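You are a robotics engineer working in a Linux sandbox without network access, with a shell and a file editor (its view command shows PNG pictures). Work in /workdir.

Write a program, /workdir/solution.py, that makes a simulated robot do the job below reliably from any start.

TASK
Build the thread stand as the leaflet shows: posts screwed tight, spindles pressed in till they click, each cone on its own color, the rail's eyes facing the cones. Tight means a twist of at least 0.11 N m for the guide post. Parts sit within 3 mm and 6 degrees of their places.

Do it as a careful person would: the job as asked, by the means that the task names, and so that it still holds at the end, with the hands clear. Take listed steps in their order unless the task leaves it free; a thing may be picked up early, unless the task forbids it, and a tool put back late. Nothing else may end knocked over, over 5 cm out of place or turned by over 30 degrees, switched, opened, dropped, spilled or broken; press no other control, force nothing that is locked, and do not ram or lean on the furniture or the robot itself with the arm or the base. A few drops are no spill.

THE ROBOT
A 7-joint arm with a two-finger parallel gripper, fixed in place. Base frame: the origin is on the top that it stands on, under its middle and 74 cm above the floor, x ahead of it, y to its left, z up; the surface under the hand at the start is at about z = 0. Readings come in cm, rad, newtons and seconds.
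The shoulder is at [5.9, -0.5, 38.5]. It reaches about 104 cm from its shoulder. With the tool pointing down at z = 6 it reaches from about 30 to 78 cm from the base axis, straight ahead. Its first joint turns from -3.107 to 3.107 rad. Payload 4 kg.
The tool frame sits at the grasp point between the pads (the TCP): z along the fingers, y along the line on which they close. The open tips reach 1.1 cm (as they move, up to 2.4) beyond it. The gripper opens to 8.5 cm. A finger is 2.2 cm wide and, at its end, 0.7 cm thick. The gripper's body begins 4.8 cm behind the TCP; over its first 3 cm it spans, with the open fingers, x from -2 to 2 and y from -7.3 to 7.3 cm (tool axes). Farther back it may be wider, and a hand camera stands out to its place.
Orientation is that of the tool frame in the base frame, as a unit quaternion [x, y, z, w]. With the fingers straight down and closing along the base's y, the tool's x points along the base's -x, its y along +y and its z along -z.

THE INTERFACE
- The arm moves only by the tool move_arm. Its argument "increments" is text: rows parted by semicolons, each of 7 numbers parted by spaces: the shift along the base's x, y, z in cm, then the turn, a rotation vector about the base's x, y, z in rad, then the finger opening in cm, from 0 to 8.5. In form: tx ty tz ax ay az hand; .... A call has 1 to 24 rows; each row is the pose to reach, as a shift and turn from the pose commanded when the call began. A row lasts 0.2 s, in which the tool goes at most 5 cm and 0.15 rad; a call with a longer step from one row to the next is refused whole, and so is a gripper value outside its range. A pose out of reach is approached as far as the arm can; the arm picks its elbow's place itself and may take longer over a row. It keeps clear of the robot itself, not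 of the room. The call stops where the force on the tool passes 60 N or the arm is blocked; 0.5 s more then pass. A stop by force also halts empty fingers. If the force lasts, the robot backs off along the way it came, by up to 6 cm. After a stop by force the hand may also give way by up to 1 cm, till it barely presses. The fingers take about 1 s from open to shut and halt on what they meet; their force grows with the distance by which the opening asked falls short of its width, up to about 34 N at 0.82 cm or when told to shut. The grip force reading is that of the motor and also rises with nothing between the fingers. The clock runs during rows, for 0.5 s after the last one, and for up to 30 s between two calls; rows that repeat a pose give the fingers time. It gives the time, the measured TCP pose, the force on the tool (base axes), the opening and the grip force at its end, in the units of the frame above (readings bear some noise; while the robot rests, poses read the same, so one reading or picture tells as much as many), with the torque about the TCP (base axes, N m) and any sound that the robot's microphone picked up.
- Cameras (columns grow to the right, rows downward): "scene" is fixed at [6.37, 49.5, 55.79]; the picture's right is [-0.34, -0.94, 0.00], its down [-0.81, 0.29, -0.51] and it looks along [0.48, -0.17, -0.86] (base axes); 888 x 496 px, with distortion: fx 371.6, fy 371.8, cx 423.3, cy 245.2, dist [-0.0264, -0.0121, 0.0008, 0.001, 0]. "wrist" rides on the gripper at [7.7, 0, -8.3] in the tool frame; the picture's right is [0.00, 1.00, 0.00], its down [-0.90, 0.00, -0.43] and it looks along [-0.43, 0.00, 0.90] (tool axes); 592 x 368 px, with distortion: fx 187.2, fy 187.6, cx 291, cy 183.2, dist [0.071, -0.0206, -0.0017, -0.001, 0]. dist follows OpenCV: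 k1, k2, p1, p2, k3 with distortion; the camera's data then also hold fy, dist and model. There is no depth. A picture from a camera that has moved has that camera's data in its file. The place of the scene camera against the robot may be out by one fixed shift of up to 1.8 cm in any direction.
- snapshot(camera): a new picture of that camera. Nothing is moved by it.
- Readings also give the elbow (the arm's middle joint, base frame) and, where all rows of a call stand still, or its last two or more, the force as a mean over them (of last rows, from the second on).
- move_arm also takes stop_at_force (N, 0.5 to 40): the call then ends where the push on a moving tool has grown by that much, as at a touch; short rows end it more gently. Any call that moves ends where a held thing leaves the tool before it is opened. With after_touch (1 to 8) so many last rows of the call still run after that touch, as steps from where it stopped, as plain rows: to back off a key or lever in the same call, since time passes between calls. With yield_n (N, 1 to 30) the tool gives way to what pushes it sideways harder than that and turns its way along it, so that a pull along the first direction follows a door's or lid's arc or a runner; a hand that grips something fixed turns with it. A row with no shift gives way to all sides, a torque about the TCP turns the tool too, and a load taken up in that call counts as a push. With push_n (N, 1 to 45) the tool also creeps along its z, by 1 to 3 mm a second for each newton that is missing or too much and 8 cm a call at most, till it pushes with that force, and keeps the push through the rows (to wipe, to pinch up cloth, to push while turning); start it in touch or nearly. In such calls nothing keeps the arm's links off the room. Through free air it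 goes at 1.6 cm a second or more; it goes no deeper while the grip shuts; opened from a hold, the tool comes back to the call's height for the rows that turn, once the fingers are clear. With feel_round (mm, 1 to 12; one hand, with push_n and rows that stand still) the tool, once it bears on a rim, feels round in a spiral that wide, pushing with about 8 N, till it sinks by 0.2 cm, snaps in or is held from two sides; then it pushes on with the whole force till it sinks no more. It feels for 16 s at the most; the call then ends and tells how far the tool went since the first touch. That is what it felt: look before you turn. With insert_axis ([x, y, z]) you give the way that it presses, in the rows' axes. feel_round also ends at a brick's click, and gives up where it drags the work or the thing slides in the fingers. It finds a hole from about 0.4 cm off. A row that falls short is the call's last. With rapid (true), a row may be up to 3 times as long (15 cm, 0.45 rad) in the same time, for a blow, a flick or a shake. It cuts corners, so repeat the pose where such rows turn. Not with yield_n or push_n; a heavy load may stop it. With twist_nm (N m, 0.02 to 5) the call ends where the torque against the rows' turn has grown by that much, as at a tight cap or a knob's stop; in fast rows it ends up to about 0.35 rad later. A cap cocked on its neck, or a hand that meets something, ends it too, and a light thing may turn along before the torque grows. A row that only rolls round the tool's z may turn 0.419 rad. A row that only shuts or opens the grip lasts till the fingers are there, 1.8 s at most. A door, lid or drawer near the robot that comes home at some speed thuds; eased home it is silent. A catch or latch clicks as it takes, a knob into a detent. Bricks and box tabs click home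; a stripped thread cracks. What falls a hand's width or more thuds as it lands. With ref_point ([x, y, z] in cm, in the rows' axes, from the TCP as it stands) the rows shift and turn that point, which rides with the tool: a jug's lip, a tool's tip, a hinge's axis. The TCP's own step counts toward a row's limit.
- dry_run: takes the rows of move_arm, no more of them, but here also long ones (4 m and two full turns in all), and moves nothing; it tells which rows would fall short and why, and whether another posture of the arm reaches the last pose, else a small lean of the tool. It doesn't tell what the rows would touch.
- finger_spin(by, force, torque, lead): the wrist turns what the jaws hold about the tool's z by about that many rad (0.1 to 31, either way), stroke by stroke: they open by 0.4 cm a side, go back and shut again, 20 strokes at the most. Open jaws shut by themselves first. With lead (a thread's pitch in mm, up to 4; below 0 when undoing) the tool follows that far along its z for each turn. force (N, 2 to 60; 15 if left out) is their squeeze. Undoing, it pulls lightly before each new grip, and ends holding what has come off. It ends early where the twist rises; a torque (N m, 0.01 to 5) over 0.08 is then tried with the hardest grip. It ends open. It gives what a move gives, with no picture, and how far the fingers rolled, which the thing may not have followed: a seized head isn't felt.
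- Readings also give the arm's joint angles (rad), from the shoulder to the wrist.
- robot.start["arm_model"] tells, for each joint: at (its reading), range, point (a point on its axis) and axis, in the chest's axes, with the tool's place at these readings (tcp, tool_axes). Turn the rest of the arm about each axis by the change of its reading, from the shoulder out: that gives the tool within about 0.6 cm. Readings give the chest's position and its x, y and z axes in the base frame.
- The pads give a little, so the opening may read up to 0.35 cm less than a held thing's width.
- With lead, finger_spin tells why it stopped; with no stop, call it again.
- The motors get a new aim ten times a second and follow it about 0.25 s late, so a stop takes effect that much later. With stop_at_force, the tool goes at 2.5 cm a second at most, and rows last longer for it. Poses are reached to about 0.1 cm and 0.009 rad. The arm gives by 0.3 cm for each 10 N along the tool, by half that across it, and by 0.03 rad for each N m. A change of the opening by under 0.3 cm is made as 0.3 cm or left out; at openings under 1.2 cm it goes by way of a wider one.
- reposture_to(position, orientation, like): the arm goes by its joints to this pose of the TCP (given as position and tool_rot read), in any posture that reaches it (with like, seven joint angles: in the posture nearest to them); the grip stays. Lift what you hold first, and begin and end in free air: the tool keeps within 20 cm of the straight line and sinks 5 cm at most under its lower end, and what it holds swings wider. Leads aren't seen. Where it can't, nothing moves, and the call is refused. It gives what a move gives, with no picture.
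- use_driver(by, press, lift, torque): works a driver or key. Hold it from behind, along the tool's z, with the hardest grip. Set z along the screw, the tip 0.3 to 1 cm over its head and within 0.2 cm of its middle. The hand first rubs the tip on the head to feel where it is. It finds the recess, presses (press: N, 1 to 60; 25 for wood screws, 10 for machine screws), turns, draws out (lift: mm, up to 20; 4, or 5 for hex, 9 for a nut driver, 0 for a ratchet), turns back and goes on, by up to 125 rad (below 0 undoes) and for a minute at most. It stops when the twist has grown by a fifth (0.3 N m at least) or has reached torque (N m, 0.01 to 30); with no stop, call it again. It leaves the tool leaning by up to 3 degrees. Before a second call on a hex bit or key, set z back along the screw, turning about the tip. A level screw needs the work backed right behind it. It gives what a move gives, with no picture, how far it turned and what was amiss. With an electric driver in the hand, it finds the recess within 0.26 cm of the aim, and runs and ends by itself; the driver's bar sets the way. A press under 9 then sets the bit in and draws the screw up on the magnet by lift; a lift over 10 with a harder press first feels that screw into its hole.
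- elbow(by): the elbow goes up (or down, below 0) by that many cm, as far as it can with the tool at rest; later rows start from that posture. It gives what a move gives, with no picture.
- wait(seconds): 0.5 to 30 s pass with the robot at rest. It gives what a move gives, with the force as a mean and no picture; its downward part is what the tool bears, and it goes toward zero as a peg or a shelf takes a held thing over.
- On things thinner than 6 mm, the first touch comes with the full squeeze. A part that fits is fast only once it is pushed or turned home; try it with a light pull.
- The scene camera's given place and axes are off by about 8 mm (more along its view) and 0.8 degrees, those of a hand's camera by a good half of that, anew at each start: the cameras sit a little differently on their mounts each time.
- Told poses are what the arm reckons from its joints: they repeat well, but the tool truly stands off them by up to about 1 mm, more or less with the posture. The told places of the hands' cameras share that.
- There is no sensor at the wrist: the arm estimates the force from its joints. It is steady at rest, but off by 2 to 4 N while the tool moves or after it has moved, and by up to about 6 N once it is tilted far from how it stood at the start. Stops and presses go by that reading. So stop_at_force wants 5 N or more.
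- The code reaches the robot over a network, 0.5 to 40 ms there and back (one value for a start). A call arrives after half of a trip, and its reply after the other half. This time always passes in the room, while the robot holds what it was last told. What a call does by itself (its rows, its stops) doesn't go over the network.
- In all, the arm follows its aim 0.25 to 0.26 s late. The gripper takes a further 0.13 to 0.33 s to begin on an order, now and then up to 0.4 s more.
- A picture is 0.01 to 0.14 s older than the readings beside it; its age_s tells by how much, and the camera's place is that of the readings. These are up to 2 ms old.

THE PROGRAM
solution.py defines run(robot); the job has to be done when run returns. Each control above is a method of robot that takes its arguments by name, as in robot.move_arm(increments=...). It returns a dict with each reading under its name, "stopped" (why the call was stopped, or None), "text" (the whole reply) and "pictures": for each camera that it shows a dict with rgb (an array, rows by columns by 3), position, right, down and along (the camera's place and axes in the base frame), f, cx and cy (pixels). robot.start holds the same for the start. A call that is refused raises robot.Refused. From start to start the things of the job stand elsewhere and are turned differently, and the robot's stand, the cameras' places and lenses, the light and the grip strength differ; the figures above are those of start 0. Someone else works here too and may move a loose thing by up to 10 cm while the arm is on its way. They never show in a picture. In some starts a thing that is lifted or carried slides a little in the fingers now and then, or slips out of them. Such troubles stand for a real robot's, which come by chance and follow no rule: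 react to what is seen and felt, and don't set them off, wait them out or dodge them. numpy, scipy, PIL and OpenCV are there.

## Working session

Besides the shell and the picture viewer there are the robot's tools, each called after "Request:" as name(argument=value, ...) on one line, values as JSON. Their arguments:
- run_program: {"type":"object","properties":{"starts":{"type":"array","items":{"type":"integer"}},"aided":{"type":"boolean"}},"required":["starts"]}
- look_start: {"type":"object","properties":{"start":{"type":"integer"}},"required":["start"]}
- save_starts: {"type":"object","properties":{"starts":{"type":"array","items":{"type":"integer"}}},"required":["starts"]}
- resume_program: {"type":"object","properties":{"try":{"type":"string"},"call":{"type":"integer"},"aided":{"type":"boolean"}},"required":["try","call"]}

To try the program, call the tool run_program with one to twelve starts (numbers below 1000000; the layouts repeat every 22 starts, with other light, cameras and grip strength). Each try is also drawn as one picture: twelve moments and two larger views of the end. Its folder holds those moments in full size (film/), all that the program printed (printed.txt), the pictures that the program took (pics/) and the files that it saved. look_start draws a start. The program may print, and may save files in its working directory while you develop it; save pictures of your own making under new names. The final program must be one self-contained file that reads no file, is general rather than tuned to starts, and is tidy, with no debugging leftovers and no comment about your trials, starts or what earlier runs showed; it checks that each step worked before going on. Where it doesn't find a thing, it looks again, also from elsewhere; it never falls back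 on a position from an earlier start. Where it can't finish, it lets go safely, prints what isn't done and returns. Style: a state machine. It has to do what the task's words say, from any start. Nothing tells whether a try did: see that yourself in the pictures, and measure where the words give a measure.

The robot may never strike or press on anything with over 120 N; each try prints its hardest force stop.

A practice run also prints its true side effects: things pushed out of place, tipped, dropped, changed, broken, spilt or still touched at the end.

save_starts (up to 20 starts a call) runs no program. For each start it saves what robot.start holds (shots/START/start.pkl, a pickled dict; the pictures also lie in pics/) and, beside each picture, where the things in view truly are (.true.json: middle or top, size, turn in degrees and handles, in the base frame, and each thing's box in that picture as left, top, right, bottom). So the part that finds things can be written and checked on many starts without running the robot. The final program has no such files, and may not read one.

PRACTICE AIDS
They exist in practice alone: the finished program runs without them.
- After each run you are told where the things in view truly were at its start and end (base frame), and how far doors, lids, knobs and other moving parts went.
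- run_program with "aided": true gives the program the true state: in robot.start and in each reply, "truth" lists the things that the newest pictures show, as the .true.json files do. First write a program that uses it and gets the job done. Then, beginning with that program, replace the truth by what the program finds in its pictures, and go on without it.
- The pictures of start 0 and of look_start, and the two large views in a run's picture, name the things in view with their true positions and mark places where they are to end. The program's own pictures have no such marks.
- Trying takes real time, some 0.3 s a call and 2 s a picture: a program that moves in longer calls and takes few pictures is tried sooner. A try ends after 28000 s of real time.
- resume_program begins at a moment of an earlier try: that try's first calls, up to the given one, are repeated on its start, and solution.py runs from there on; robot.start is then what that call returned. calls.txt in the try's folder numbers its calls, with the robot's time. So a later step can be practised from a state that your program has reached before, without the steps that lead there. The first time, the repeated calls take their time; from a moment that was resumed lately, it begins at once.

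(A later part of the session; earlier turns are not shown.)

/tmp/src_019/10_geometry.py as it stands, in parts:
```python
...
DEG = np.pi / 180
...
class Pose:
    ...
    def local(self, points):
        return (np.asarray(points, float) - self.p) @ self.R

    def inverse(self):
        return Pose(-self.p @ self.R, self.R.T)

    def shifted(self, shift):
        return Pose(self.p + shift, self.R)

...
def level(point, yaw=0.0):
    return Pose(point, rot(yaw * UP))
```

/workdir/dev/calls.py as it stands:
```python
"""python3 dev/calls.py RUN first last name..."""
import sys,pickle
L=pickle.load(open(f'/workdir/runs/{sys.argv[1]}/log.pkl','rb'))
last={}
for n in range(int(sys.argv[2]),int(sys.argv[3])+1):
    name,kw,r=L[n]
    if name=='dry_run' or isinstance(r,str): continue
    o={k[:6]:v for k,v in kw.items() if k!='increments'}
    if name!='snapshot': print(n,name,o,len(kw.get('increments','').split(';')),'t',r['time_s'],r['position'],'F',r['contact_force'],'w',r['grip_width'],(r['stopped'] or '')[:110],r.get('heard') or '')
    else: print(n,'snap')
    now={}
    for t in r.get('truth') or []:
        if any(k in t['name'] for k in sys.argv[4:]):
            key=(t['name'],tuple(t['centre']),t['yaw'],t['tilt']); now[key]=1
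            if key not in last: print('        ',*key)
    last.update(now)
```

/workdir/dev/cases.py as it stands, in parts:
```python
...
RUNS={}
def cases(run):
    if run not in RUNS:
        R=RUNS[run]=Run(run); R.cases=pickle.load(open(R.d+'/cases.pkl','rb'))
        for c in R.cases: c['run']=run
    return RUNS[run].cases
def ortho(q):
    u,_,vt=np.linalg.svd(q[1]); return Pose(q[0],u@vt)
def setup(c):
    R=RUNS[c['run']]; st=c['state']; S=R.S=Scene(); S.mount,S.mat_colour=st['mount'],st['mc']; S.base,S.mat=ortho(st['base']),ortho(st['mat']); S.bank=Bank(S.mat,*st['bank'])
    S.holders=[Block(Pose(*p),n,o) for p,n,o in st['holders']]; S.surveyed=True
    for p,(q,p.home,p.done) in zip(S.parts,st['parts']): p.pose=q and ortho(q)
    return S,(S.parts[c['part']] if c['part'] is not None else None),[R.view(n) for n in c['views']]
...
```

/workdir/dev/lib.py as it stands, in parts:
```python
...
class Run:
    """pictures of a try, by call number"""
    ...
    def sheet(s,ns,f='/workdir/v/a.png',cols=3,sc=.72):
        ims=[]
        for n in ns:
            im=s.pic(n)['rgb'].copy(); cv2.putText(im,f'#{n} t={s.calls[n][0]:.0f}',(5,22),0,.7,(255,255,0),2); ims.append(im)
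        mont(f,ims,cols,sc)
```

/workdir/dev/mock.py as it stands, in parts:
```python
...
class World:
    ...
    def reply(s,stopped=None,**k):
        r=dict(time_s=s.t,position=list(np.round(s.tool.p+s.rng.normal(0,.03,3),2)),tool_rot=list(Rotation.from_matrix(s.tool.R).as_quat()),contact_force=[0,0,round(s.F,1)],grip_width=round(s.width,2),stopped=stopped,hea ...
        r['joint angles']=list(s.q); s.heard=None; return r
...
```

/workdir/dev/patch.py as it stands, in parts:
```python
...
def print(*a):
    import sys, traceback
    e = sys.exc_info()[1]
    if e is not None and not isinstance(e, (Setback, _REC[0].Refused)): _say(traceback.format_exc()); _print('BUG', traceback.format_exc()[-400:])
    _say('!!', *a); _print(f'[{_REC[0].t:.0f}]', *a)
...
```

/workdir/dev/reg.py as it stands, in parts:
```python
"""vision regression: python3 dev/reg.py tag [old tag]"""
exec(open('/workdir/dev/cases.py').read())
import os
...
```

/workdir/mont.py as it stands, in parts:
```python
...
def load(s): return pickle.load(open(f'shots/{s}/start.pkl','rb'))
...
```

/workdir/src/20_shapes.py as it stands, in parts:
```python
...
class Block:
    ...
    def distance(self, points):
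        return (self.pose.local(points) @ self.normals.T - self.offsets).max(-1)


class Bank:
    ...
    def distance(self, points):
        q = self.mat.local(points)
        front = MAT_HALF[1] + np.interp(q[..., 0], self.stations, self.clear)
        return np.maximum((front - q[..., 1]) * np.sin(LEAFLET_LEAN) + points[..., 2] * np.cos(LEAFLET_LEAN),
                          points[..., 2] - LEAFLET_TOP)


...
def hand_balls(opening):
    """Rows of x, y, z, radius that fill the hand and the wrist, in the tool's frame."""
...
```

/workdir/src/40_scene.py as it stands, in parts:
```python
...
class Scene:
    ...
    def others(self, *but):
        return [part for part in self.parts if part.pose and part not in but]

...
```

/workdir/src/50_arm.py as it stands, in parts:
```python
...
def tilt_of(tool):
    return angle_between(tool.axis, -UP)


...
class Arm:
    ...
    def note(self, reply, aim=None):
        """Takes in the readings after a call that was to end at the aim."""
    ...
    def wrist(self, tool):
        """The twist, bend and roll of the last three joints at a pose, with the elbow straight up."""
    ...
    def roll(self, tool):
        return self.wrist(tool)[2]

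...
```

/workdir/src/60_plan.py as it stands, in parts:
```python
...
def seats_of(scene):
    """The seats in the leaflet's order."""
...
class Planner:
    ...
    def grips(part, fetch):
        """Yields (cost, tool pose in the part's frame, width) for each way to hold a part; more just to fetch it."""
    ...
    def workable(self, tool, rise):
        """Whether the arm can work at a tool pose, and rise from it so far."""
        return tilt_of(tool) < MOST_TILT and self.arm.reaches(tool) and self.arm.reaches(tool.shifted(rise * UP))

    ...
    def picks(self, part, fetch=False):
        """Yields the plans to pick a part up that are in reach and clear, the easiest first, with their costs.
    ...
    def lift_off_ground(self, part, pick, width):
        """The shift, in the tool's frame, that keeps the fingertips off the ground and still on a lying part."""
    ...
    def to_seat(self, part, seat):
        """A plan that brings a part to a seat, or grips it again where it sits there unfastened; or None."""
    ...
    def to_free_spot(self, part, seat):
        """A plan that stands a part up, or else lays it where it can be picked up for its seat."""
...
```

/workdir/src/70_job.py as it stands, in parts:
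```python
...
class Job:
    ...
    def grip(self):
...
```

```bash
cd /workdir && python3 dev/calls.py 020_start65 152 172 cone; grep -n "#15[0-9]\|#16[0-9]\|#17[0-9]" runs/020_start65/trace.txt | head -60
```

```text
152 snap
         quilting cone (41.6, 38.1, 8.6) -155.0 0
         quilting cone (5.7, 64.7, 6.0) 71.0 0
         quilting cone (13.2, 71.7, 6.0) -51.0 0
         cone spindle (41.7, 38.1, 6.8) -30.0 0
         cone spindle (30.1, 49.8, 6.8) -15.0 0
         cone spindle (35.9, 43.9, 6.8) -15.0 0
153 move_arm {} 4 t 486.7 [5.6, 64.71, 12.53] F [0.1, -0.5, 1.3] w 6.37  
154 move_arm {'stop_a': 12} 11 t 489.4 [5.54, 64.73, 7.51] F [1.0, -0.3, -0.5] w 6.37  
155 move_arm {} 2 t 491.7 [5.52, 64.74, 7.56] F [1.2, -0.4, -0.5] w 4.69  
         quilting cone (5.6, 64.8, 6.0) 72.0 0
156 move_arm {} 2 t 493.8 [5.43, 64.72, 9.61] F [1.5, -1.8, 0.4] w 4.22  
         quilting cone (5.6, 65.0, 6.0) 79.0 0
158 move_arm {} 24 t 499.3 [35.82, 44.57, 19.13] F [0.2, 8.5, -2.9] w 4.19  
         quilting cone (42.8, 36.9, 8.6) -157.0 0
         quilting cone (36.1, 45.0, 15.4) 52.0 7
         cone spindle (42.9, 36.8, 6.8) -31.0 0
         cone spindle (31.7, 48.8, 6.8) -16.0 0
         cone spindle (37.3, 42.8, 6.8) -17.0 1
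159 move_arm {} 4 t 500.6 [36.15, 43.85, 19.01] F [2.5, 7.3, -0.2] w 4.19  
         quilting cone (42.5, 35.3, 8.6) -159.0 0
         quilting cone (36.5, 44.0, 15.3) 36.0 5
         cone spindle (42.6, 35.3, 6.8) -34.0 0
         cone spindle (31.9, 47.6, 6.8) -19.0 0
         cone spindle (37.2, 41.4, 6.8) -19.0 1
160 snap
162 move_arm {} 3 t 502.4 [35.83, 41.22, 18.5] F [-0.2, 5.6, -0.4] w 4.19  
         quilting cone (41.9, 31.4, 8.6) -165.0 0
         quilting cone (36.4, 41.0, 14.7) 36.0 4
         cone spindle (42.0, 31.2, 6.8) -39.0 0
         cone spindle (32.5, 44.6, 6.8) -24.0 0
         cone spindle (37.2, 37.9, 6.8) -25.0 0
163 snap
164 move_arm {} 3 t 504.1 [35.85, 40.84, 20.85] F [-0.1, -0.1, -0.5] w 4.19  
         quilting cone (41.9, 31.3, 8.6) -165.0 0
         quilting cone (36.4, 40.5, 17.1) 36.0 4
166 move_arm {} 3 t 505.2 [36.86, 38.06, 21.05] F [0.9, 0.0, -0.5] w 4.19  
         quilting cone (37.2, 37.9, 17.3) 36.0 0
167 snap
168 move_arm {} 2 t 506.5 [36.93, 38.02, 19.75] F [1.6, -0.5, -0.4] w 4.19  
         quilting cone (37.3, 37.8, 16.0) 36.0 0
169 move_arm {'stop_a': 9} 24 t 511.2 [36.94, 38.07, 12.65] F [0.6, 0.6, 2.2] w 4.16 stopped in row 20: the force on the tool changed by as much as was asked; the commanded pose now lies on the r 
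         quilting cone (37.3, 37.8, 8.7) 36.0 3
170 move_arm {} 2 t 512.5 [36.93, 38.03, 12.63] F [0.6, -0.6, 1.2] w 5.48  
         quilting cone (37.3, 37.7, 8.6) 36.0 0
171 move_arm {} 3 t 513.6 [36.93, 38.27, 15.65] F [1.4, -0.1, -1.3] w 5.48  
172 snap
180:   measure #152 yellow cone q=0.80 at [ 5.66 64.76  5.99] err [-0.04  0.06 -0.01] tilt 0.0/0
181:== grip #152 t=485 yellow cone q=[-0.1  1.   0.1  1.2 -0.8]
182:   #154 move_a {'stop_a': 12} [5.54, 64.73, 7.51] F [1.0, -0.3, -0.5] w 6.37   
183:== carry #155 t=492 yellow cone q=[-0.1  1.   0.1  1.  -0.8]
184:== align #159 t=501 yellow cone q=[ 0.1  1.5 -0.1  0.9 -0.9]
185:   held #160 q=0.30 slid [ 1.06 -0.24 -0.3 ] [ 5.73 -4.34  0.41] at [37.22 44.09 17.71] err [0.72 0.09 2.41] tilt 7.1/5
188:== carry #160 t=501 yellow cone q=[ 0.1  1.5 -0.1  0.9 -0.9]
189:== align #162 t=502 yellow cone q=[ 0.1  1.5  0.   0.9 -1. ]
190:   held #163 q=0.66 slid [-0.81  0.    2.42] [-0.56  4.31 -0.03] at [36.33 41.07 14.79] err [-0.07  0.07  0.09] tilt 3.7/4
193:== carry #163 t=502 yellow cone q=[ 0.1  1.5  0.   0.9 -1. ]
194:== align #166 t=505 yellow cone q=[ 0.1  1.6 -0.   1.  -0.9]
195:   held #167 q=0.75 slid [ 0.01 -0.04 -0.01] [ 0.09 -0.13 -0.  ] at [37.12 37.99 17.32] err [-0.08  0.09  0.02] tilt 0.3/0
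197:== sink #168 t=506 yellow cone q=[ 0.1  1.6 -0.   1.  -0.9]
198:   #169 move_a {'stop_a': 9} [36.94, 38.07, 12.65] F [0.6, 0.6, 2.2] w 4.16 stopped in row 20: the force on the tool changed by as much   
200:== release #169 t=511 yellow cone q=[ 0.1  1.6 -0.   0.8 -0.9]
201:== verify #172 t=514 yellow cone q=[ 0.1  1.6 -0.   0.9 -0.9]
203:   measure #172 yellow cone q=0.69 at [37.17 37.77  8.59] err [-0.13  0.07 -0.01] tilt 0.0/0
205:== choose #172 t=514 yellow cone q=[ 0.1  1.6 -0.   0.9 -0.9]
206:== accept #172 t=514 yellow cone q=[ 0.1  1.6 -0.   0.9 -0.9]
207:== choose #172 t=514 yellow cone q=[ 0.1  1.6 -0.   0.9 -0.9]
208:== make_plan #172 t=514 blue cone q=[ 0.1  1.6 -0.   0.9 -0.9]
210:== approach #172 t=514 blue cone q=[ 0.1  1.6 -0.   0.9 -0.9]
212:   measure #176 blue cone q=0.84 at [13.1  71.81  5.99] err [-0.1   0.11 -0.01] tilt 0.0/0
213:== grip #176 t=519 blue cone q=[ 0.1  0.4 -0.3  1.4 -1.6]
214:   #178 move_a {'stop_a': 12} [13.03, 71.74, 7.52] F [0.5, -0.9, -0.2] w 6.4   
215:== carry #179 t=526 blue cone q=[ 0.1  0.5 -0.3  1.3 -1.6]
```

```bash
cd /workdir && cat > dev/slides.py <<'E'
"""python3 dev/slides.py RUN...: how held parts truly moved in the fingers"""
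import sys,pickle,glob,numpy as np
from scipy.spatial.transform import Rotation
np.set_printoptions(suppress=True,precision=1)
tot=0
for d in sorted(sum((glob.glob(f'/workdir/runs/{r}_start*') for r in sys.argv[1:]),[])):
    try: L=pickle.load(open(d+'/log.pkl','rb'))
    except Exception: continue
    held=None; k=0
    for n,(name,kw,r) in enumerate(L):
        if name!='move_arm' or isinstance(r,str):
            if name=='finger_spin': held=None
            continue
        op=float(kw['increments'].split(';')[-1].split()[-1]); R=Rotation.from_quat(r['tool_rot']).as_matrix(); p=np.array(r['position'])
        T=[t for t in r.get('truth') or [] if any(s in t['name'] for s in('post','spindle','cone','pincushion','rail')) and 'holder' not in t['name']]
        if op>0: held=None; continue
        if held is None:
            if r['grip_width']<.3 or not T: continue
            t=min(T,key=lambda t:np.linalg.norm(p-t['centre'])); held=t['name']; last=R.T@(t['centre']-p); c=np.array(t['centre']); k=0; w=r['grip_width']; lp=p; tot+=1; lt=t['tilt']; continue
        k+=1; T=[t for t in T if t['name']==held]
        if not T: continue
        t=min(T,key=lambda t:np.linalg.norm(p+R@last-t['centre'])); now=R.T@(t['centre']-p)
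        if np.linalg.norm(now-last)>.55 or r['grip_width']<.3:
            print(d.split('/')[-1],f'#{n} k={k}',held.split()[-1],'slid',R@(now-last),'moved',p-lp,'w',w,r['grip_width'],'tilt',lt,t['tilt'],'F',r['contact_force'],list(kw)[1:],(r['stopped'] or '')[:20])
        last=now; w=r['grip_width']; lp=p; lt=t['tilt']
        if w<.3: held=None
print(tot,'grips')
E
python3 dev/slides.py 018 019 020
```

```text
018_start0 #90 k=2 spindle slid [ 2.3 -0.  -7.6] moved [-24.5  18.    3.1] w 1.01 0.0 tilt 0 94 F [-0.7, -1.0, -1.8] [] stopped in row 15: t
018_start15 #71 k=2 post slid [  4.   -2.5 -10.7] moved [-6.1  4.6  7.2] w 1.75 0.0 tilt 0 1 F [0.2, 0.3, 0.1] [] stopped in row 7: th
018_start17 #294 k=2 rail slid [ -0.1   0.5 -10.2] moved [-0.  -0.   8.3] w 2.39 0.0 tilt 0 0 F [-0.3, 1.3, -0.3] [] stopped in row 4: th
018_start5 #71 k=2 post slid [  1.7  -1.7 -10.7] moved [-7.   4.5  7.1] w 1.76 0.0 tilt 0 18 F [0.8, -1.6, -0.9] [] stopped in row 7: th
018_start5 #326 k=2 spindle slid [ 7.4  4.1 -7.8] moved [-5.7  5.3  0.9] w 0.99 0.0 tilt 1 91 F [0.9, -2.4, 0.1] [] stopped in row 5: th
019_start1 #41 k=1 post slid [-0.1  0.1 -2.1] moved [-0.  -0.   3.5] w 1.76 1.76 tilt 0 1 F [1.6, 0.4, 0.7] [] 
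019_start1 #176 k=2 cone slid [ -1.2   0.5 -13.5] moved [ 0.  -0.1 11.5] w 4.67 1.11 tilt 94 94 F [-2.0, 2.0, 0.2] [] stopped in row 6: th
019_start13 #41 k=1 post slid [-0.1 -0.2 -2.1] moved [ 0.  -0.   3.5] w 1.77 1.77 tilt 0 3 F [-0.8, 1.4, -0.1] [] 
019_start13 #43 k=2 post slid [ 6.5  6.5 -8.3] moved [-0.   0.1  6.9] w 1.77 0.0 tilt 3 0 F [-1.1, 0.3, 1.1] [] stopped in row 4: th
019_start5 #161 k=2 cone slid [ -5.8   9.8 -23.8] moved [ 6.1 -1.3 19.3] w 4.63 3.23 tilt 0 94 F [-0.5, -2.6, -1.2] [] stopped in row 11: t
019_start5 #273 k=1 rail slid [ 0.   0.2 -2. ] moved [-0. -0.  2.] w 2.44 0.0 tilt 0 0 F [1.5, -1.9, -1.4] [] stopped in row 2: th
019_start7 #58 k=1 post slid [ 0.   0.  -3.3] moved [-0.  -0.   3.5] w 1.76 1.76 tilt 0 0 F [-0.8, -1.1, -1.0] [] 
019_start7 #62 k=3 post slid [ 2.9 -1.2  0.1] moved [-15.9  14.   -4.6] w 1.76 1.99 tilt 2 31 F [-0.2, -2.3, 6.4] [] 
019_start7 #64 k=4 post slid [-1.1  3.1 -0.4] moved [-4.9 -5.3  1.3] w 1.99 0.8 tilt 31 45 F [-1.1, 0.5, -2.9] [] 
019_start8 #158 k=2 cone slid [  0.   -0.  -13.9] moved [-0.  -0.1 11.9] w 4.72 3.16 tilt 0 0 F [-0.7, 0.5, -0.3] [] stopped in row 5: th
020_start44 #60 k=1 post slid [-0.1  0.1 -3.5] moved [ 0.1 -0.   3.5] w 1.8 1.77 tilt 0 1 F [0.3, 1.0, -2.4] [] 
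020_start44 #119 k=2 spindle slid [ -0.    0.2 -14.2] moved [-0.1 -0.  10.7] w 0.99 0.0 tilt 0 2 F [2.7, 0.8, -0.1] [] stopped in row 8: th
020_start45 #61 k=2 post slid [ -4.3  -0.2 -12.9] moved [-35.3  22.4   4.6] w 1.78 0.0 tilt 0 104 F [1.5, 0.3, -0.6] [] stopped in row 20: t
020_start45 #206 k=1 cone slid [-0.2  0.3 -2. ] moved [-0.1 -0.1  2. ] w 4.51 4.37 tilt 94 94 F [1.1, 0.1, -0.6] [] 
020_start45 #306 k=2 pincushion slid [ 2.8  6.4 -5.1] moved [  8.3 -25.5   3.2] w 4.37 2.81 tilt 0 90 F [1.1, 0.3, 1.9] [] stopped in row 15: t
020_start45 #358 k=2 rail slid [  1.5   2.2 -22.8] moved [-1.6 -2.3 20.9] w 2.44 0.0 tilt 0 0 F [0.9, 0.5, -0.4] [] stopped in row 11: t
020_start50 #221 k=2 rail slid [  0.5  -0.8 -13.9] moved [-0.1 -0.  11.9] w 2.4 0.0 tilt 0 0 F [0.0, -0.3, -1.2] [] stopped in row 6: th
020_start50 #244 k=2 rail slid [  0.8  -1.9 -16.2] moved [-0.   0.  14.2] w 2.4 0.0 tilt 0 0 F [0.7, -1.0, 0.4] [] stopped in row 7: th
020_start59 #164 k=1 cone slid [ 0.  -0.  -2.1] moved [-0.   0.   2.1] w 4.72 4.36 tilt 0 0 F [0.5, -2.1, 0.9] [] 
020_start60 #244 k=1 rail slid [ 0.1 -0.2 -2. ] moved [ 0. -0.  2.] w 2.39 2.05 tilt 0 0 F [1.9, -0.2, 1.5] [] 
020_start60 #246 k=2 rail slid [-0.  -0.1 -0.5] moved [0.  0.1 0.4] w 2.05 0.0 tilt 0 0 F [1.4, -0.6, 1.4] [] stopped in row 1: th
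020_start65 #156 k=1 cone slid [ 0.1  0.2 -2.1] moved [-0.1 -0.   2. ] w 4.69 4.22 tilt 0 0 F [1.5, -1.8, 0.4] [] 
353 grips
```

```bash
cd /workdir && sleep 120; cat /tmp/rp1.txt /tmp/rp2.txt; cat dev/ed.py; ls runs | tr '\n' ' '
```

```text
def sub(f,old,new):
    s=open(f).read(); assert s.count(old)==1,(f,old[:50],s.count(old)); open(f,'w').write(s.replace(old,new))
def cut(f,a,b,new):
    s=open(f).read(); i=s.index(a); j=s.index(b,i) if b else len(s); open(f,'w').write(s[:i]+new+s[j:])
G,SH,V,SC,A,P,J=['/workdir/src/'+n+'.py' for n in ('10_geometry','20_shapes','30_vision','40_scene','50_arm','60_plan','70_job')]
002_start1 004_start5 005_start5 006_start5 007_start5 008_start5 009_start5 010_start5 011_start5 012_start5 013_start5 014_start0 014_start1 014_start12 014_start15 014_start17 014_start18 014_start2 014_start23 014_start26 014_start31 014_start33 014_start8 015_start8 016_start8 017_start1 017_start2 017_start5 017_start8 018_start0 018_start1 018_start11 018_start15 018_start17 018_start2 018_start5 018_start6 019_start1 019_start10 019_start11 019_start12 019_start13 019_start2 019_start3 019_start4 019_start5 019_start7 019_start8 019_start9 020_start44 020_start45 020_start49 020_start50 020_start58 020_start59 020_start60 020_start61 020_start62 020_start63 020_start64 020_start65 
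```

```bash
cd /workdir && grep -n "no free way\|no place to look" -B22 -A25 runs/020_start59/trace.txt | cut -c1-200 | head -120
```

```text
34-== align #43 t=90 guide post q=[ 0.   1.6 -0.   0.9  0.8]
35-   held #44 q=0.85 slid [-0.04  0.03  0.17] [ 0.01 -0.41  0.  ] at [49.48 26.14 14.62] err [-0.02 -0.06  0.02] tilt 0.4/0
36-   base True [49.97 38.54  3.83] 122.30 [-0.01 -0.01 -0.07]
37-== sink #45 t=92 guide post q=[ 0.   1.6 -0.   0.8  0.8]
38-   #46 move_a {'stop_a': 9} [49.49, 26.2, 17.3] F [-1.6, 0.4, 1.1] w 1.76 stopped in row 10: the force on the tool changed by as much   
39-   sunk -> screw h=0.49 off [-0.05  0.04]
40-== screw #46 t=94 guide post q=[ 0.   1.6 -0.   0.8  0.8]
41-   #47 finger {'by': 31, 'lead': 1.0, 'torque': 0.25} [49.4, 26.23, 17.15] F [0.2, -0.7, -0.7] w 2.63   16.93
42-   #48 finger {'by': 31, 'lead': 1.0, 'torque': 0.25} [49.6, 26.25, 17.03] F [0.8, -1.3, -0.4] w 2.66 the twist at the wrist rose to the torque asked for  8.727
43-== release #48 t=213 guide post q=[ 0.8  1.6 -0.7  1.  -2.8]
44-== verify #51 t=216 guide post q=[ 0.8  1.6 -0.6  1.1 -2.8]
45-   base True [49.95 38.59  3.83] 122.26 [-0.02  0.05 -0.07]
46-   measure #51 guide post q=0.68 at [49.43 26.18 11.89] err [-0.07 -0.02 -0.01] tilt 0.2/0
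47-   seated True off [-0.01  0.05]
48-== choose #51 t=216 guide post q=[ 0.8  1.6 -0.6  1.1 -2.8]
49-== accept #51 t=216 guide post q=[ 0.8  1.6 -0.6  1.1 -2.8]
50-== choose #51 t=216 guide post q=[ 0.8  1.6 -0.6  1.1 -2.8]
51-   #52 elbow {'by': 15} [49.59, 26.25, 22.56] F [0.1, -0.2, -0.7] w 3.96   
52-== make_plan #52 t=217 guide post q=[ 0.5  1.6 -0.3  1.  -3.1]
53-   plan roll 43 tilt 1 hold [ 0.   0.  12.8] -> seated True [38.57 43.48  4.23] roll 37 tilt 0
54-== approach #52 t=217 guide post q=[ 0.5  1.6 -0.3  1.  -3.1]
55-   #54 elbow {'by': 15} [49.59, 26.25, 22.55] F [0.2, -0.2, -0.7] w 3.56   
56:!! approach: there is no free way for the hand
57-== recover #54 t=220 guide post q=[ 0.5  1.6 -0.3  1.  -3.1]
58-== let_down #54 t=220 guide post q=[ 0.5  1.6 -0.3  1.  -3.1]
59-== inspect #56 t=223 guide post q=[ 0.5  1.6 -0.3  1.  -3.1]
60:!! inspect: there is no place to look from
61-== recover #56 t=223 guide post q=[ 0.5  1.6 -0.3  1.  -3.1]
62-== let_down #56 t=223 guide post q=[ 0.5  1.6 -0.3  1.  -3.1]
63-== choose #58 t=236 guide post q=[ 0.5  1.6 -0.4  1.  -3. ]
64-== make_plan #58 t=236 guide post q=[ 0.5  1.6 -0.4  1.  -3. ]
65-   plan roll 13 tilt 1 hold [ 0.   0.  12.8] -> seated True [38.57 43.48  4.23] roll 7 tilt 0
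66-== approach #58 t=236 guide post q=[ 0.5  1.6 -0.4  1.  -3. ]
67-   base True [49.88 38.62  3.83] 122.26 [-0.1   0.08 -0.07]
68-   measure #63 guide post q=0.78 at [69.71 20.16  9.3 ] err [ 0.11 -0.04 -0.  ] tilt 0.3/0
69-== grip #63 t=247 guide post q=[-0.2  0.7  0.2  1.4  0.1]
70-   #65 move_a {'stop_a': 12} [69.64, 20.16, 14.08] F [0.0, -0.8, 0.1] w 3.56   
71-== carry #66 t=253 guide post q=[-0.3  0.8  0.2  1.2  0.1]
72-== align #69 t=259 guide post q=[-0.4  1.4  0.3  1.  -0.1]
73-   held #70 q=0.73 slid [-0.02  0.06  0.09] [-0.07  0.07  0.  ] at [38.48 43.42 14.76] err [-0.02 -0.08 -0.04] tilt 0.2/0
74-   base True [49.95 38.53  3.83] 122.32 [-0.03 -0.02 -0.07]
75-== sink #71 t=260 guide post q=[-0.4  1.4  0.3  1.  -0.1]
76-   #72 move_a {'stop_a': 9} [38.56, 43.43, 17.24] F [-0.8, -1.0, 1.2] w 1.76 stopped in row 10: the force on the tool changed by as much   
77-   sunk -> screw h=0.52 off [-0.01 -0.03]
78-== screw #72 t=263 guide post q=[-0.4  1.4  0.3  0.9 -0.1]
79-   #73 finger {'by': 31, 'lead': 1.0, 'torque': 0.25} [38.61, 43.48, 17.02] F [-0.6, -0.8, 0.0] w 2.63   16.057
80-   #74 finger {'by': 31, 'lead': 1.0, 'torque': 0.25} [38.5, 43.42, 16.86] F [0.2, -0.2, 0.3] w 2.66 it turns too hard, or the strokes slip, at about 0.22 N m  9.529
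81-== release #74 t=402 guide post q=[-0.   1.5  0.   0.9 -0.8]
82-== verify #77 t=404 guide post q=[-0.   1.4  0.   1.  -0.8]
83-   base True [49.91 38.54  3.83] 122.36 [ 0.03 -0.01 -0.07]
84-   measure #77 guide post q=0.74 at [38.53 43.4  11.89] err [ 0.03 -0.   -0.01] tilt 0.3/0
85-   seated True off [-0.02 -0.01]
```

```bash
cd /workdir && python3 - <<'E'
import pickle
L=pickle.load(open('runs/020_start59/log.pkl','rb')); print(L[0][2]['arm_model']['range'])
E
grep -n "no way to grip" -B14 -A22 runs/020_start62/trace.txt | cut -c1-200; echo; grep -n "closed on" -B14 -A16 runs/020_start63/trace.txt | cut -c1-200; cat /tmp/rp1.txt /tmp/rp2.txt
```

```text
[[-3.05433, 3.05433], [-2.19911, 2.19911], [-3.05433, 3.05433], [0.03491, 2.53073], [-3.05433, 3.05433], [-2.04204, 2.04204], [-3.05433, 3.05433]]
238-== release #196 t=564 pincushion q=[ 0.   1.3 -0.   0.8  0.9]
239-== verify #199 t=566 pincushion q=[ 0.   1.3 -0.   0.8  0.9]
240-   base False [50.01 37.82  3.85] 136.07 [-0.   -0.09 -0.05]
241-   measure #199 pincushion q=0.67 at [37.98 48.58  5.91] err [-0.02 -0.02 -0.09] tilt 0.0/0
242-   seated True off [-0.02  0.1 ]
243-== choose #199 t=566 pincushion q=[ 0.   1.3 -0.   0.8  0.9]
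244-== accept #199 t=566 pincushion q=[ 0.   1.3 -0.   0.8  0.9]
245-== choose #199 t=566 pincushion q=[ 0.   1.3 -0.   0.8  0.9]
246-== inspect #199 t=566 rail q=[ 0.   1.3 -0.   0.8  0.9]
247-   base True [50.05 37.85  3.85] 136.10 [ 0.04 -0.06 -0.05]
248-   measure #206 rail q=0.96 at [44.77 22.34  1.86] err [ 0.07  0.04 -0.14] tilt 90.2/0 yaw 134.2/-46.0
249-   measure #209 rail q=0.97 at [44.78 22.33  1.85] err [ 0.08  0.03 -0.15] tilt 90.0/0 yaw 134.3/-46.0
250-== choose #209 t=580 rail q=[ 0.4  1.6 -0.2  1.   0.5]
251-== make_plan #209 t=580 rail q=[ 0.4  1.6 -0.2  1.   0.5]
252:!! make_plan: there is no way to grip the rail
253-== recover #209 t=580 rail q=[ 0.4  1.6 -0.2  1.   0.5]
254-== let_down #209 t=580 rail q=[ 0.4  1.6 -0.2  1.   0.5]
255-== inspect #211 t=582 rail q=[ 0.4  1.6 -0.2  1.1  0.5]
256-   base True [50.07 37.82  3.85] 136.24 [ 0.06 -0.11 -0.05]
257-   measure #217 rail q=0.96 at [44.8  22.33  1.85] err [ 0.1   0.03 -0.15] tilt 90.2/0 yaw 134.2/-46.0
258-   measure #220 rail q=0.96 at [44.8  22.3   1.88] err [ 0.1   0.   -0.12] tilt 90.1/0 yaw 134.3/-46.0
259-== choose #220 t=591 rail q=[ 0.4  1.6 -0.2  1.   0.5]
260-== make_plan #220 t=591 rail q=[ 0.4  1.6 -0.2  1.   0.5]
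261-   plan roll -81 tilt 1 hold [ 0.    1.92 15.3 ] -> seated False [17.74 63.71  1.95] roll 37 tilt 2
262-== approach #220 t=591 rail q=[ 0.4  1.6 -0.2  1.   0.5]
263-   base True [50.07 37.84  3.85] 136.11 [ 0.06 -0.07 -0.05]
264-   measure #224 rail q=0.86 at [44.72 22.31  1.9 ] err [ 0.02  0.01 -0.1 ] tilt 90.2/0 yaw 134.2/-46.0
265-== grip #224 t=598 rail q=[ 0.6  1.9 -0.8  0.7 -0.7]
266-   #226 move_a {'stop_a': 12} [42.88, 25.65, 3.79] F [0.5, -1.7, 1.8] w 4.15   
267-== carry #227 t=603 rail q=[ 0.6  1.9 -0.9  0.6 -0.6]
268-== put_down #232 t=617 rail q=[ 0.1  1.6 -0.2  0.6  0.7]
269-   held #233 q=0.83 slid [-0.04  0.04  0.07] [ 0.   -0.64  0.01] at [21.73 52.71  3.61] err [ 0.03  0.01 -0.09] tilt 89.3/3 yaw -75.3/105.0
270-   #235 move_a {'stop_a': 7} [21.7, 48.94, 3.85] F [-0.4, -2.0, 2.5] w 2.4 stopped in row 9: the force on the tool changed by as much a  
271-== inspect #237 t=623 rail q=[ 0.1  1.6 -0.2  0.6  0.8]
272-   base False [50.07 37.84  3.85] 136.11 [ 0.06 -0.07 -0.05]
273-   measure #244 rail q=0.90 at [21.71 52.69  1.94] err [ 0.11 -0.11 -0.06] tilt 90.2/0 yaw -74.7/105.0
274-   measure #247 rail q=0.91 at [21.68 52.68  1.9 ] err [ 0.08 -0.12 -0.1 ] tilt 90.2/0 yaw -74.8/105.0

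171-== verify #150 t=478 pink cone q=[ 0.5  1.4 -0.2  1.1 -2.1]
172-   base True [39.46 41.03  3.8 ] 118.12 [ 0.1  -0.14 -0.1 ]
173-   measure #150 pink cone q=0.76 at [43.34 33.69  8.6 ] err [ 0.04 -0.21  0.  ] tilt 0.0/0
174-   seated True off [-0.09  0.03]
175-== choose #150 t=478 pink cone q=[ 0.5  1.4 -0.2  1.1 -2.1]
176-== accept #150 t=478 pink cone q=[ 0.5  1.4 -0.2  1.1 -2.1]
177-== choose #150 t=478 pink cone q=[ 0.5  1.4 -0.2  1.1 -2.1]
178-== make_plan #150 t=478 yellow cone q=[ 0.5  1.4 -0.2  1.1 -2.1]
179-   plan roll 19 tilt 0 hold [0.  0.  6.3] -> seated True [39.46 41.03  3.8 ] roll 24 tilt 0
180-== approach #150 t=478 yellow cone q=[ 0.5  1.4 -0.2  1.1 -2.1]
181-   base True [39.61 41.04  3.8 ] 118.22 [ 0.24 -0.14 -0.1 ]
182-   measure #155 yellow cone q=0.83 at [ 9.42 50.9   6.  ] err [ 0.12 -0.   -0.  ] tilt 0.0/0
183-== grip #155 t=489 yellow cone q=[-0.4  1.6  0.3  0.8  0. ]
184-   #157 move_a {'stop_a': 12} [9.34, 50.88, 7.53] F [1.0, 0.0, -0.5] w 6.45   
185:!! grip: the fingers closed on 0.0 cm, not on the yellow cone
186-== recover #158 t=495 yellow cone q=[-0.3  1.6  0.4  0.6 -0. ]
187-== let_down #158 t=495 yellow cone q=[-0.3  1.6  0.4  0.6 -0. ]
188-== inspect #160 t=498 yellow cone q=[-0.4  1.6  0.4  0.8  0. ]
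189-   base True [39.52 41.13  3.8 ] 118.43 [ 0.15 -0.06 -0.1 ]
190-   measure #167 yellow cone q=0.00 at [10.2  51.82  6.  ] err [ 1.   -7.28  0.  ] tilt 0.0/0
191-   search yellow cone True at [ 9.28 59.04  5.99] err [ 0.08 -0.06 -0.01] tilt 0.0/0
192-== choose #167 t=503 yellow cone q=[-1.   2.1  0.5  0.2  0.9]
193-   #168 elbow {'by': 15} [16.62, 42.53, 16.75] F [1.4, -0.5, 0.2] w 8.53   
194-== make_plan #168 t=509 yellow cone q=[-0.3  2.1 -1.2  0.5  2.5]
195-   plan roll 48 tilt 0 hold [0.  0.  6.3] -> seated True [39.52 41.13  3.8 ] roll 39 tilt 0
196-== approach #168 t=509 yellow cone q=[-0.3  2.1 -1.2  0.5  2.5]
197-   base False [39.52 41.13  3.8 ] 118.43 [ 0.15 -0.06 -0.1 ]
198-   measure #172 yellow cone q=0.82 at [ 9.3  59.1   5.99] err [ 0.1   0.   -0.01] tilt 0.0/0
199-== grip #172 t=513 yellow cone q=[ 0.6  1.3 -0.5  1.1  1.2]
200-   #174 move_a {'stop_a': 12} [9.28, 59.09, 7.55] F [2.7, -1.5, -1.4] w 6.45   
201-== carry #175 t=519 yellow cone q=[ 0.5  1.3 -0.6  0.9  1.2]
020_start65 145 cases 242 / 242
020_start44 179 cases 274 / 274
020_start45 313 cases 397 / 397
019_start7 232 cases 303 / 303
019_start1 206 cases 293 / 293
020_start59 159 cases 273 / 273
```

```bash
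cd /workdir && (OMP_NUM_THREADS=1 python3 dev/replay.py 020_start62 020_start61 > /tmp/rp1.txt 2>&1 &); python3 - <<'E'
exec(open('/workdir/dev/lib.py').read())
R=Run('020_start62'); ns=[n for n in R.files if n<22][1:4]+[203,206,209]
print(sorted(R.files)); R.sheet([n for n in ns if n in R.files])
import itertools
for n,l in enumerate(R.L):
    if isinstance(l[2],dict):
        for t in l[2].get('truth') or []:
            if 'rail' in t['name']:
                k=(t['centre'],t['yaw'])
                if k!=globals().get('lk') and n<228: print(n,k)
                lk=k
E
grep -n "== " runs/020_start61/trace.txt | sed -n '/pincushion/,$p' | cut -c1-120 | head -70;  grep -n "plan roll" runs/020_start61/trace.txt | tail -5
```

```text
[1, 5, 8, 11, 15, 18, 21, 24, 27, 30, 33, 37, 44, 51, 55, 62, 69, 73, 80, 91, 95, 102, 112, 116, 123, 134, 138, 145, 150, 154, 161, 166, 171, 178, 183, 187, 194, 199, 203, 206, 209, 214, 217, 220, 224, 233, 241, 244, 247, 251, 258, 261, 264, 267, 271, 274]
0 ([44.7, 22.3, 2.0], -46.0)
221:== inspect #184 t=540 pincushion q=[-0.1  1.2 -0.2  1.2  2.3]
227:== choose #194 t=554 pincushion q=[0.2 0.4 0.2 1.1 2.2]
228:== make_plan #194 t=554 pincushion q=[0.2 0.4 0.2 1.1 2.2]
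230:== approach #194 t=554 pincushion q=[0.2 0.4 0.2 1.1 2.2]
233:== grip #198 t=565 pincushion q=[-0.   1.1 -0.4  0.4  1.4]
235:== carry #201 t=572 pincushion q=[-0.1  0.9 -0.4  0.5  1.4]
236:== put_down #205 t=581 pincushion q=[ 0.5  0.8 -0.1  1.4 -1.5]
239:== inspect #210 t=587 pincushion q=[ 0.5  0.7 -0.1  1.5 -1.5]
243:== choose #220 t=598 pincushion q=[-0.   1.   0.   1.3 -0. ]
244:== make_plan #220 t=598 pincushion q=[-0.   1.   0.   1.3 -0. ]
246:== approach #220 t=598 pincushion q=[-0.   1.   0.   1.3 -0. ]
249:== grip #224 t=605 pincushion q=[-0.9  0.5  0.2  1.6  2. ]
251:== carry #227 t=611 pincushion q=[-0.9  0.6  0.2  1.5  2. ]
252:== align #231 t=619 pincushion q=[0.  1.4 0.8 1.1 0.7]
255:== sink #233 t=620 pincushion q=[0.  1.4 0.8 1.1 0.7]
259:== release #235 t=627 pincushion q=[0.  1.3 0.8 1.1 0.7]
260:== verify #238 t=630 pincushion q=[0.  1.3 0.7 1.2 0.7]
268:== choose #242 t=635 pincushion q=[-0.4  1.8  0.1  0.6  0.9]
269:== accept #242 t=635 pincushion q=[-0.4  1.8  0.1  0.6  0.9]
270:== choose #242 t=635 pincushion q=[-0.4  1.8  0.1  0.6  0.9]
271:== inspect #242 t=635 rail q=[-0.4  1.8  0.1  0.6  0.9]
275:== choose #248 t=640 rail q=[-0.6  0.8 -0.   1.1  1.6]
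277:== make_plan #249 t=643 rail q=[-0.   0.8 -0.7  1.2  1.9]
279:== approach #249 t=643 rail q=[-0.   0.8 -0.7  1.2  1.9]
282:== grip #253 t=648 rail q=[ 0.2  0.4 -0.2  1.4  1.9]
284:== carry #256 t=653 rail q=[ 0.2  0.4 -0.2  1.3  1.9]
285:== put_down #260 t=663 rail q=[ 0.4  1.2 -0.5  0.9  0.8]
288:== inspect #265 t=669 rail q=[ 0.4  1.2 -0.5  0.9  0.8]
292:== choose #275 t=679 rail q=[-0.2  0.4 -0.3  1.7  2.3]
293:== make_plan #275 t=679 rail q=[-0.2  0.4 -0.3  1.7  2.3]
295:== approach #275 t=679 rail q=[-0.2  0.4 -0.3  1.7  2.3]
298:== grip #279 t=685 rail q=[ 0.5  1.6 -0.5  0.7  1. ]
300:== carry #282 t=690 rail q=[ 0.4  1.6 -0.5  0.6  1. ]
301:== align #285 t=697 rail q=[ 0.4  1.6 -0.3  1.   2.2]
304:== mount_rail #286 t=697 rail q=[ 0.4  1.6 -0.3  1.   2.2]
305:== find_pins #286 t=697 rail q=[ 0.4  1.6 -0.3  1.   2.2]
310:== release #291 t=703 rail q=[ 0.4  1.6 -0.3  0.9  2.2]
311:== verify #294 t=706 rail q=[ 0.4  1.6 -0.3  1.   2.2]
315:== choose #294 t=706 rail q=[ 0.4  1.6 -0.3  1.   2.2]
316:== accept #294 t=706 rail q=[ 0.4  1.6 -0.3  1.   2.2]
317:== choose #294 t=706 rail q=[ 0.4  1.6 -0.3  1.   2.2]
318:== check_all #294 t=706 rail q=[ 0.4  1.6 -0.3  1.   2.2]
335:== finish #301 t=711 rail q=[ 0.4  1.5 -0.   1.1  1.9]
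199:   plan roll 39 tilt 20 hold [-0.  -0.   6.3] -> seated True [40.5  41.91  3.87] roll 135 tilt 20
229:   plan roll 81 tilt 30 hold [0.32 1.2  0.71] -> seated False [12.29 58.48  3.49] roll -99 tilt 30
245:   plan roll 130 tilt 48 hold [0.   0.46 3.23] -> seated True [33.53 45.72  3.87] roll 38 tilt 42
278:   plan roll 106 tilt 0 hold [0.   1.92 7.6 ] -> seated False [18.41 65.44  1.95] roll 33 tilt 3
294:   plan roll 27 tilt 3 hold [ 0.    2.03 15.3 ] -> seated True [33.91 37.77 19.02] roll 112 tilt 0
```

View /workdir/v/a.png

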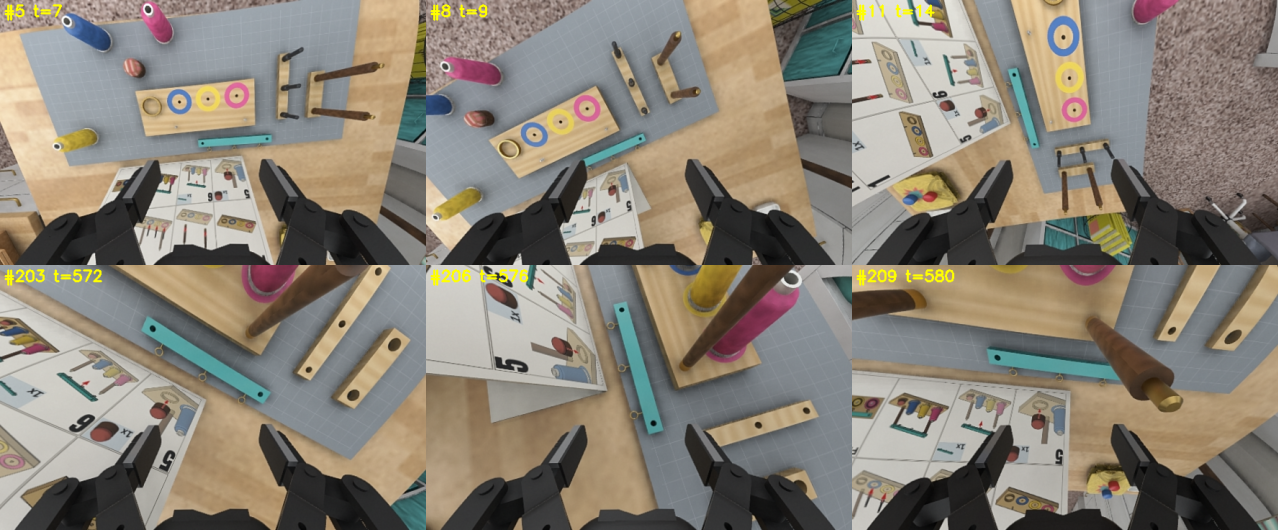

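```bash
cd /workdir && sleep 45; cat /tmp/rp1.txt; cat > /tmp/p62.py <<'E'
exec(open('/workdir/dev/cases.py').read())
run='020_start62'; C=cases(run)
class Rb: pass
for n in (209,220):
    c=[c for c in C if c['n']==n and c['kind']=='measure'][-1]; S,p,vs=setup(c); p.pose=ortho(c['pose'])
    rb=Rb(); rb.start=RUNS[run].L[0][2]; arm=Arm(rb,S); arm.note(RUNS[run].reply(n)); P=Planner(arm); seat=seats_of(S)[-1]
    print(n,'mat-local rail',S.mat.local(p.middle),'base-local',S.base.local(p.middle),'bank clear',np.interp(S.mat.local(p.middle)[0]+np.arange(-12,13,3),S.bank.stations,S.bank.clear))
    for fetch in (False,True):
        pl=list(P.picks(p,fetch)); print(' fetch',fetch,len(pl))
        for cost,plan in pl[:12]:
            way=[plan.pick.shifted(-b*plan.pick.axis) for b in (0,1.5,3,5,7)]
            balls=hand_balls(plan.opening); pts=np.array([t(balls[:,:3]) for t in way])
            print('   ',round(cost,1),plan.grip.inverse().p,'tilt',round(tilt_of(plan.pick)/DEG),'roll',round(arm.roll(plan.pick)/DEG),'open',plan.opening,'bank',(S.bank.distance(pts)-balls[:,3]).min().round(2),'others',min((o.distance(pts)-balls[:,3]).min() for o in S.others(p)).round(2))
    print(' seat',P.to_seat(p,seat),'free',P.to_free_spot(p,seat))
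    out=[]
    for cost,hold,width in P.grips(p,True):
        for lean in np.arange(-18,19,3)*DEG:
            pick=p.pose@level([0,0,0],lean)@hold
            if tilt_of(pick)>1: continue
            way=[pick.shifted(-b*pick.axis) for b in (0,1.5,3,5,7)]; balls=hand_balls(width+.9); pts=np.array([t(balls[:,:3]) for t in way])
            a=(S.bank.distance(pts)-balls[:,3]).min(); b=min((o.distance(pts)-balls[:,3]).min() for o in S.others(p))
            out.append((min(a,b).round(2),a.round(2),b.round(2),round(hold.p[2]-11.6,1),round(lean/DEG),P.workable(pick,2),np.round(arm.wrist(pick),2),P.lift_off_ground(p,pick,width) is not None))
    for o in sorted(out,key=lambda o:-o[0])[:24]: print('     ',*o)
E
OMP_NUM_THREADS=1 python3 /tmp/p62.py
```

```text
209 mat-local rail [-10.286  15.963   0.618] base-local [-7.003 13.789 -1.936] bank clear [15.714 13.859  3.     3.     3.     3.     3.     3.     3.   ]
 fetch False 0
 fetch True 38
    4.5 [ 0.    1.99 15.3 ] tilt 3 roll -82 open 4.2 bank 3.57 others 0.88
    3.8 [0.    2.019 1.2  ] tilt 3 roll -59 open 4.2 bank 13.25 others 4.64
    3.9 [0.    1.921 3.6  ] tilt 0 roll -66 open 4.2 bank 3.53 others 2.19
    4.0 [ 0.    1.99 15.6 ] tilt 3 roll 98 open 4.2 bank 3.58 others 3.76
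    4.3 [ 0.     1.991 17.1  ] tilt 3 roll -84 open 4.2 bank 3.62 others 1.67
    4.5 [0.    1.921 3.6  ] tilt 0 roll 114 open 4.2 bank 3.53 others 1.68
    4.7 [0.    2.019 1.2  ] tilt 3 roll 121 open 4.2 bank 7.16 others 2.98
    4.7 [0.    1.921 1.2  ] tilt 0 roll -64 open 4.2 bank 13.55 others 4.53
    5.0 [0.    1.988 3.6  ] tilt 3 roll -69 open 4.2 bank 3.91 others 2.04
    5.1 [ 0.     2.089 15.6  ] tilt 6 roll 97 open 4.2 bank 3.96 others 3.23
    5.2 [ 0.     1.991 19.6  ] tilt 3 roll -87 open 4.2 bank 3.69 others 2.68
    5.2 [ 0.     1.991 19.6  ] tilt 3 roll 93 open 4.2 bank 3.69 others 1.52
 seat None free None
      5.57 10.3 5.57 -10.4 -18 False [-2.29  0.27  1.28] False
      5.4 10.96 5.4 -10.4 -15 False [-2.05  0.19  1.02] True
      5.24 11.43 5.24 -10.4 -12 False [-1.56  0.14  0.51] True
      5.08 11.9 5.08 -10.4 -9 False [-0.87  0.14 -0.2 ] True
      4.9 12.24 4.9 -10.4 -6 False [-0.42  0.2  -0.66] True
      4.75 12.59 4.75 -10.4 -3 False [-0.2   0.27 -0.9 ] True
      4.63 12.95 4.63 -10.4 0 True [-0.08  0.36 -1.03] True
      4.44 13.19 4.44 -10.4 3 True [-0.01  0.44 -1.11] True
      4.31 4.31 4.82 -10.4 -9 False [-0.87  0.14  2.95] True
      3.93 5.26 3.93 -10.4 -6 False [-0.42  0.2   2.48] True
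      3.82 13.42 3.82 -10.4 6 True [ 0.04  0.53 -1.16] True
      3.36 3.36 5.24 -10.4 -12 False [-1.56  0.14 -2.63] True
      3.25 13.65 3.25 -10.4 9 True [ 0.07  0.61 -1.2 ] True
      3.05 5.94 3.05 -10.4 -3 False [-0.2   0.27  2.24] True
      3.04 3.04 3.12 10.4 6 True [ 0.    0.4  -1.56] True
      2.91 3.23 2.91 4.0 9 True [0.03 0.51 1.69] True
      2.87 2.87 3.5 4.0 6 True [0.02 0.42 1.71] True
      2.74 13.89 2.74 -10.4 12 True [ 0.09  0.7  -1.23] True
      2.69 2.69 3.73 10.4 3 False [ 0.    0.31 -1.55] True
      2.68 2.98 2.68 8.0 6 True [ 0.01  0.4  -1.51] True
      2.62 2.62 3.41 8.0 3 False [-0.    0.31 -1.5 ] True
      2.57 3.4 2.57 10.4 9 True [ 0.    0.5  -1.56] True
      2.52 2.71 2.52 -8.0 -3 False [-0.2   0.24  2.2 ] True
      2.52 2.71 2.52 -8.0 -3 False [-0.2   0.24 -0.94] True
220 mat-local rail [-10.315  15.965   0.628] base-local [-6.961 13.798 -1.926] bank clear [15.685 13.945  3.     3.     3.     3.     3.     3.     3.   ]
 fetch False 0
 fetch True 40
    2.6 [ 0.     1.922 15.3  ] tilt 1 roll -81 open 4.2 bank 3.25 others 1.49
    2.9 [ 0.     1.923 15.6  ] tilt 1 roll 99 open 4.2 bank 3.26 others 4.09
    3.0 [0.    1.967 3.6  ] tilt 2 roll -64 open 4.2 bank 3.41 others 2.27
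    3.7 [0.    1.967 3.6  ] tilt 2 roll 116 open 4.2 bank 3.41 others 2.27
    5.2 [ 0.     2.021 15.3  ] tilt 4 roll -82 open 4.2 bank 3.71 others 0.6
    3.8 [0.    1.963 1.2  ] tilt 2 roll -61 open 4.2 bank 13.41 others 4.57
    3.9 [0.    1.905 3.6  ] tilt 1 roll -67 open 4.2 bank 3.73 others 2.09
    4.0 [ 0.     2.022 15.6  ] tilt 4 roll 97 open 4.2 bank 3.72 others 3.51
    4.4 [ 0.     2.024 17.1  ] tilt 4 roll -84 open 4.2 bank 3.76 others 1.46
    4.5 [0.    1.905 3.6  ] tilt 1 roll 113 open 4.2 bank 3.73 others 1.36
    4.6 [0.    1.963 1.2  ] tilt 2 roll 119 open 4.2 bank 7.35 others 2.63
    4.7 [0.    1.902 1.2  ] tilt 1 roll -65 open 4.2 bank 13.73 others 4.45
 seat None free <__main__.Plan object at 0x7f7b57f8f4d0>
      5.49 10.64 5.49 -10.4 -18 False [-2.23  0.24  1.21] True
      5.32 11.18 5.32 -10.4 -15 False [-1.92  0.17  0.88] True
      5.17 11.65 5.17 -10.4 -12 False [-1.32  0.13  0.26] True
      4.99 12.08 4.99 -10.4 -9 False [-0.67  0.15 -0.4 ] True
      4.82 12.42 4.82 -10.4 -6 False [-0.32  0.22 -0.77] True
      4.68 12.77 4.68 -10.4 -3 False [-0.14  0.3  -0.96] True
      4.57 13.12 4.57 -10.4 0 True [-0.05  0.38 -1.06] True
      4.52 4.65 4.52 -10.4 -9 False [-0.67  0.15  2.74] True
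      4.2 13.34 4.2 -10.4 3 True [ 0.01  0.47 -1.13] True
      3.7 3.7 5.17 -10.4 -12 False [-1.32  0.13 -2.88] True
      3.63 5.59 3.63 -10.4 -6 False [-0.32  0.22  2.37] True
      3.6 13.57 3.6 -10.4 6 True [ 0.05  0.56 -1.18] True
      3.04 13.8 3.04 -10.4 9 True [ 0.08  0.65 -1.22] True
      3.0 3.0 3.34 4.0 6 True [0.03 0.45 1.7 ] True
      2.86 3.17 2.86 10.4 6 True [ 0.01  0.44 -1.56] True
      2.81 2.81 3.45 10.4 3 False [ 0.    0.34 -1.56] True
      2.77 3.26 2.77 4.0 9 True [0.04 0.54 1.69] True
      2.75 2.75 3.22 8.0 3 False [ 0.01  0.34 -1.51] True
      2.75 2.75 5.32 -10.4 -15 False [-1.92  0.17 -2.26] True
      2.75 6.12 2.75 -10.4 -3 False [-0.14  0.3   2.18] True
      2.64 2.64 3.96 4.0 3 True [0.01 0.35 1.72] True
      2.57 2.57 2.64 -8.0 -6 False [-0.34  0.19  2.35] True
      2.57 2.57 2.64 -8.0 -6 False [-0.34  0.19 -0.79] True
      2.55 14.04 2.55 -10.4 12 True [ 0.1   0.73 -1.24] True
```

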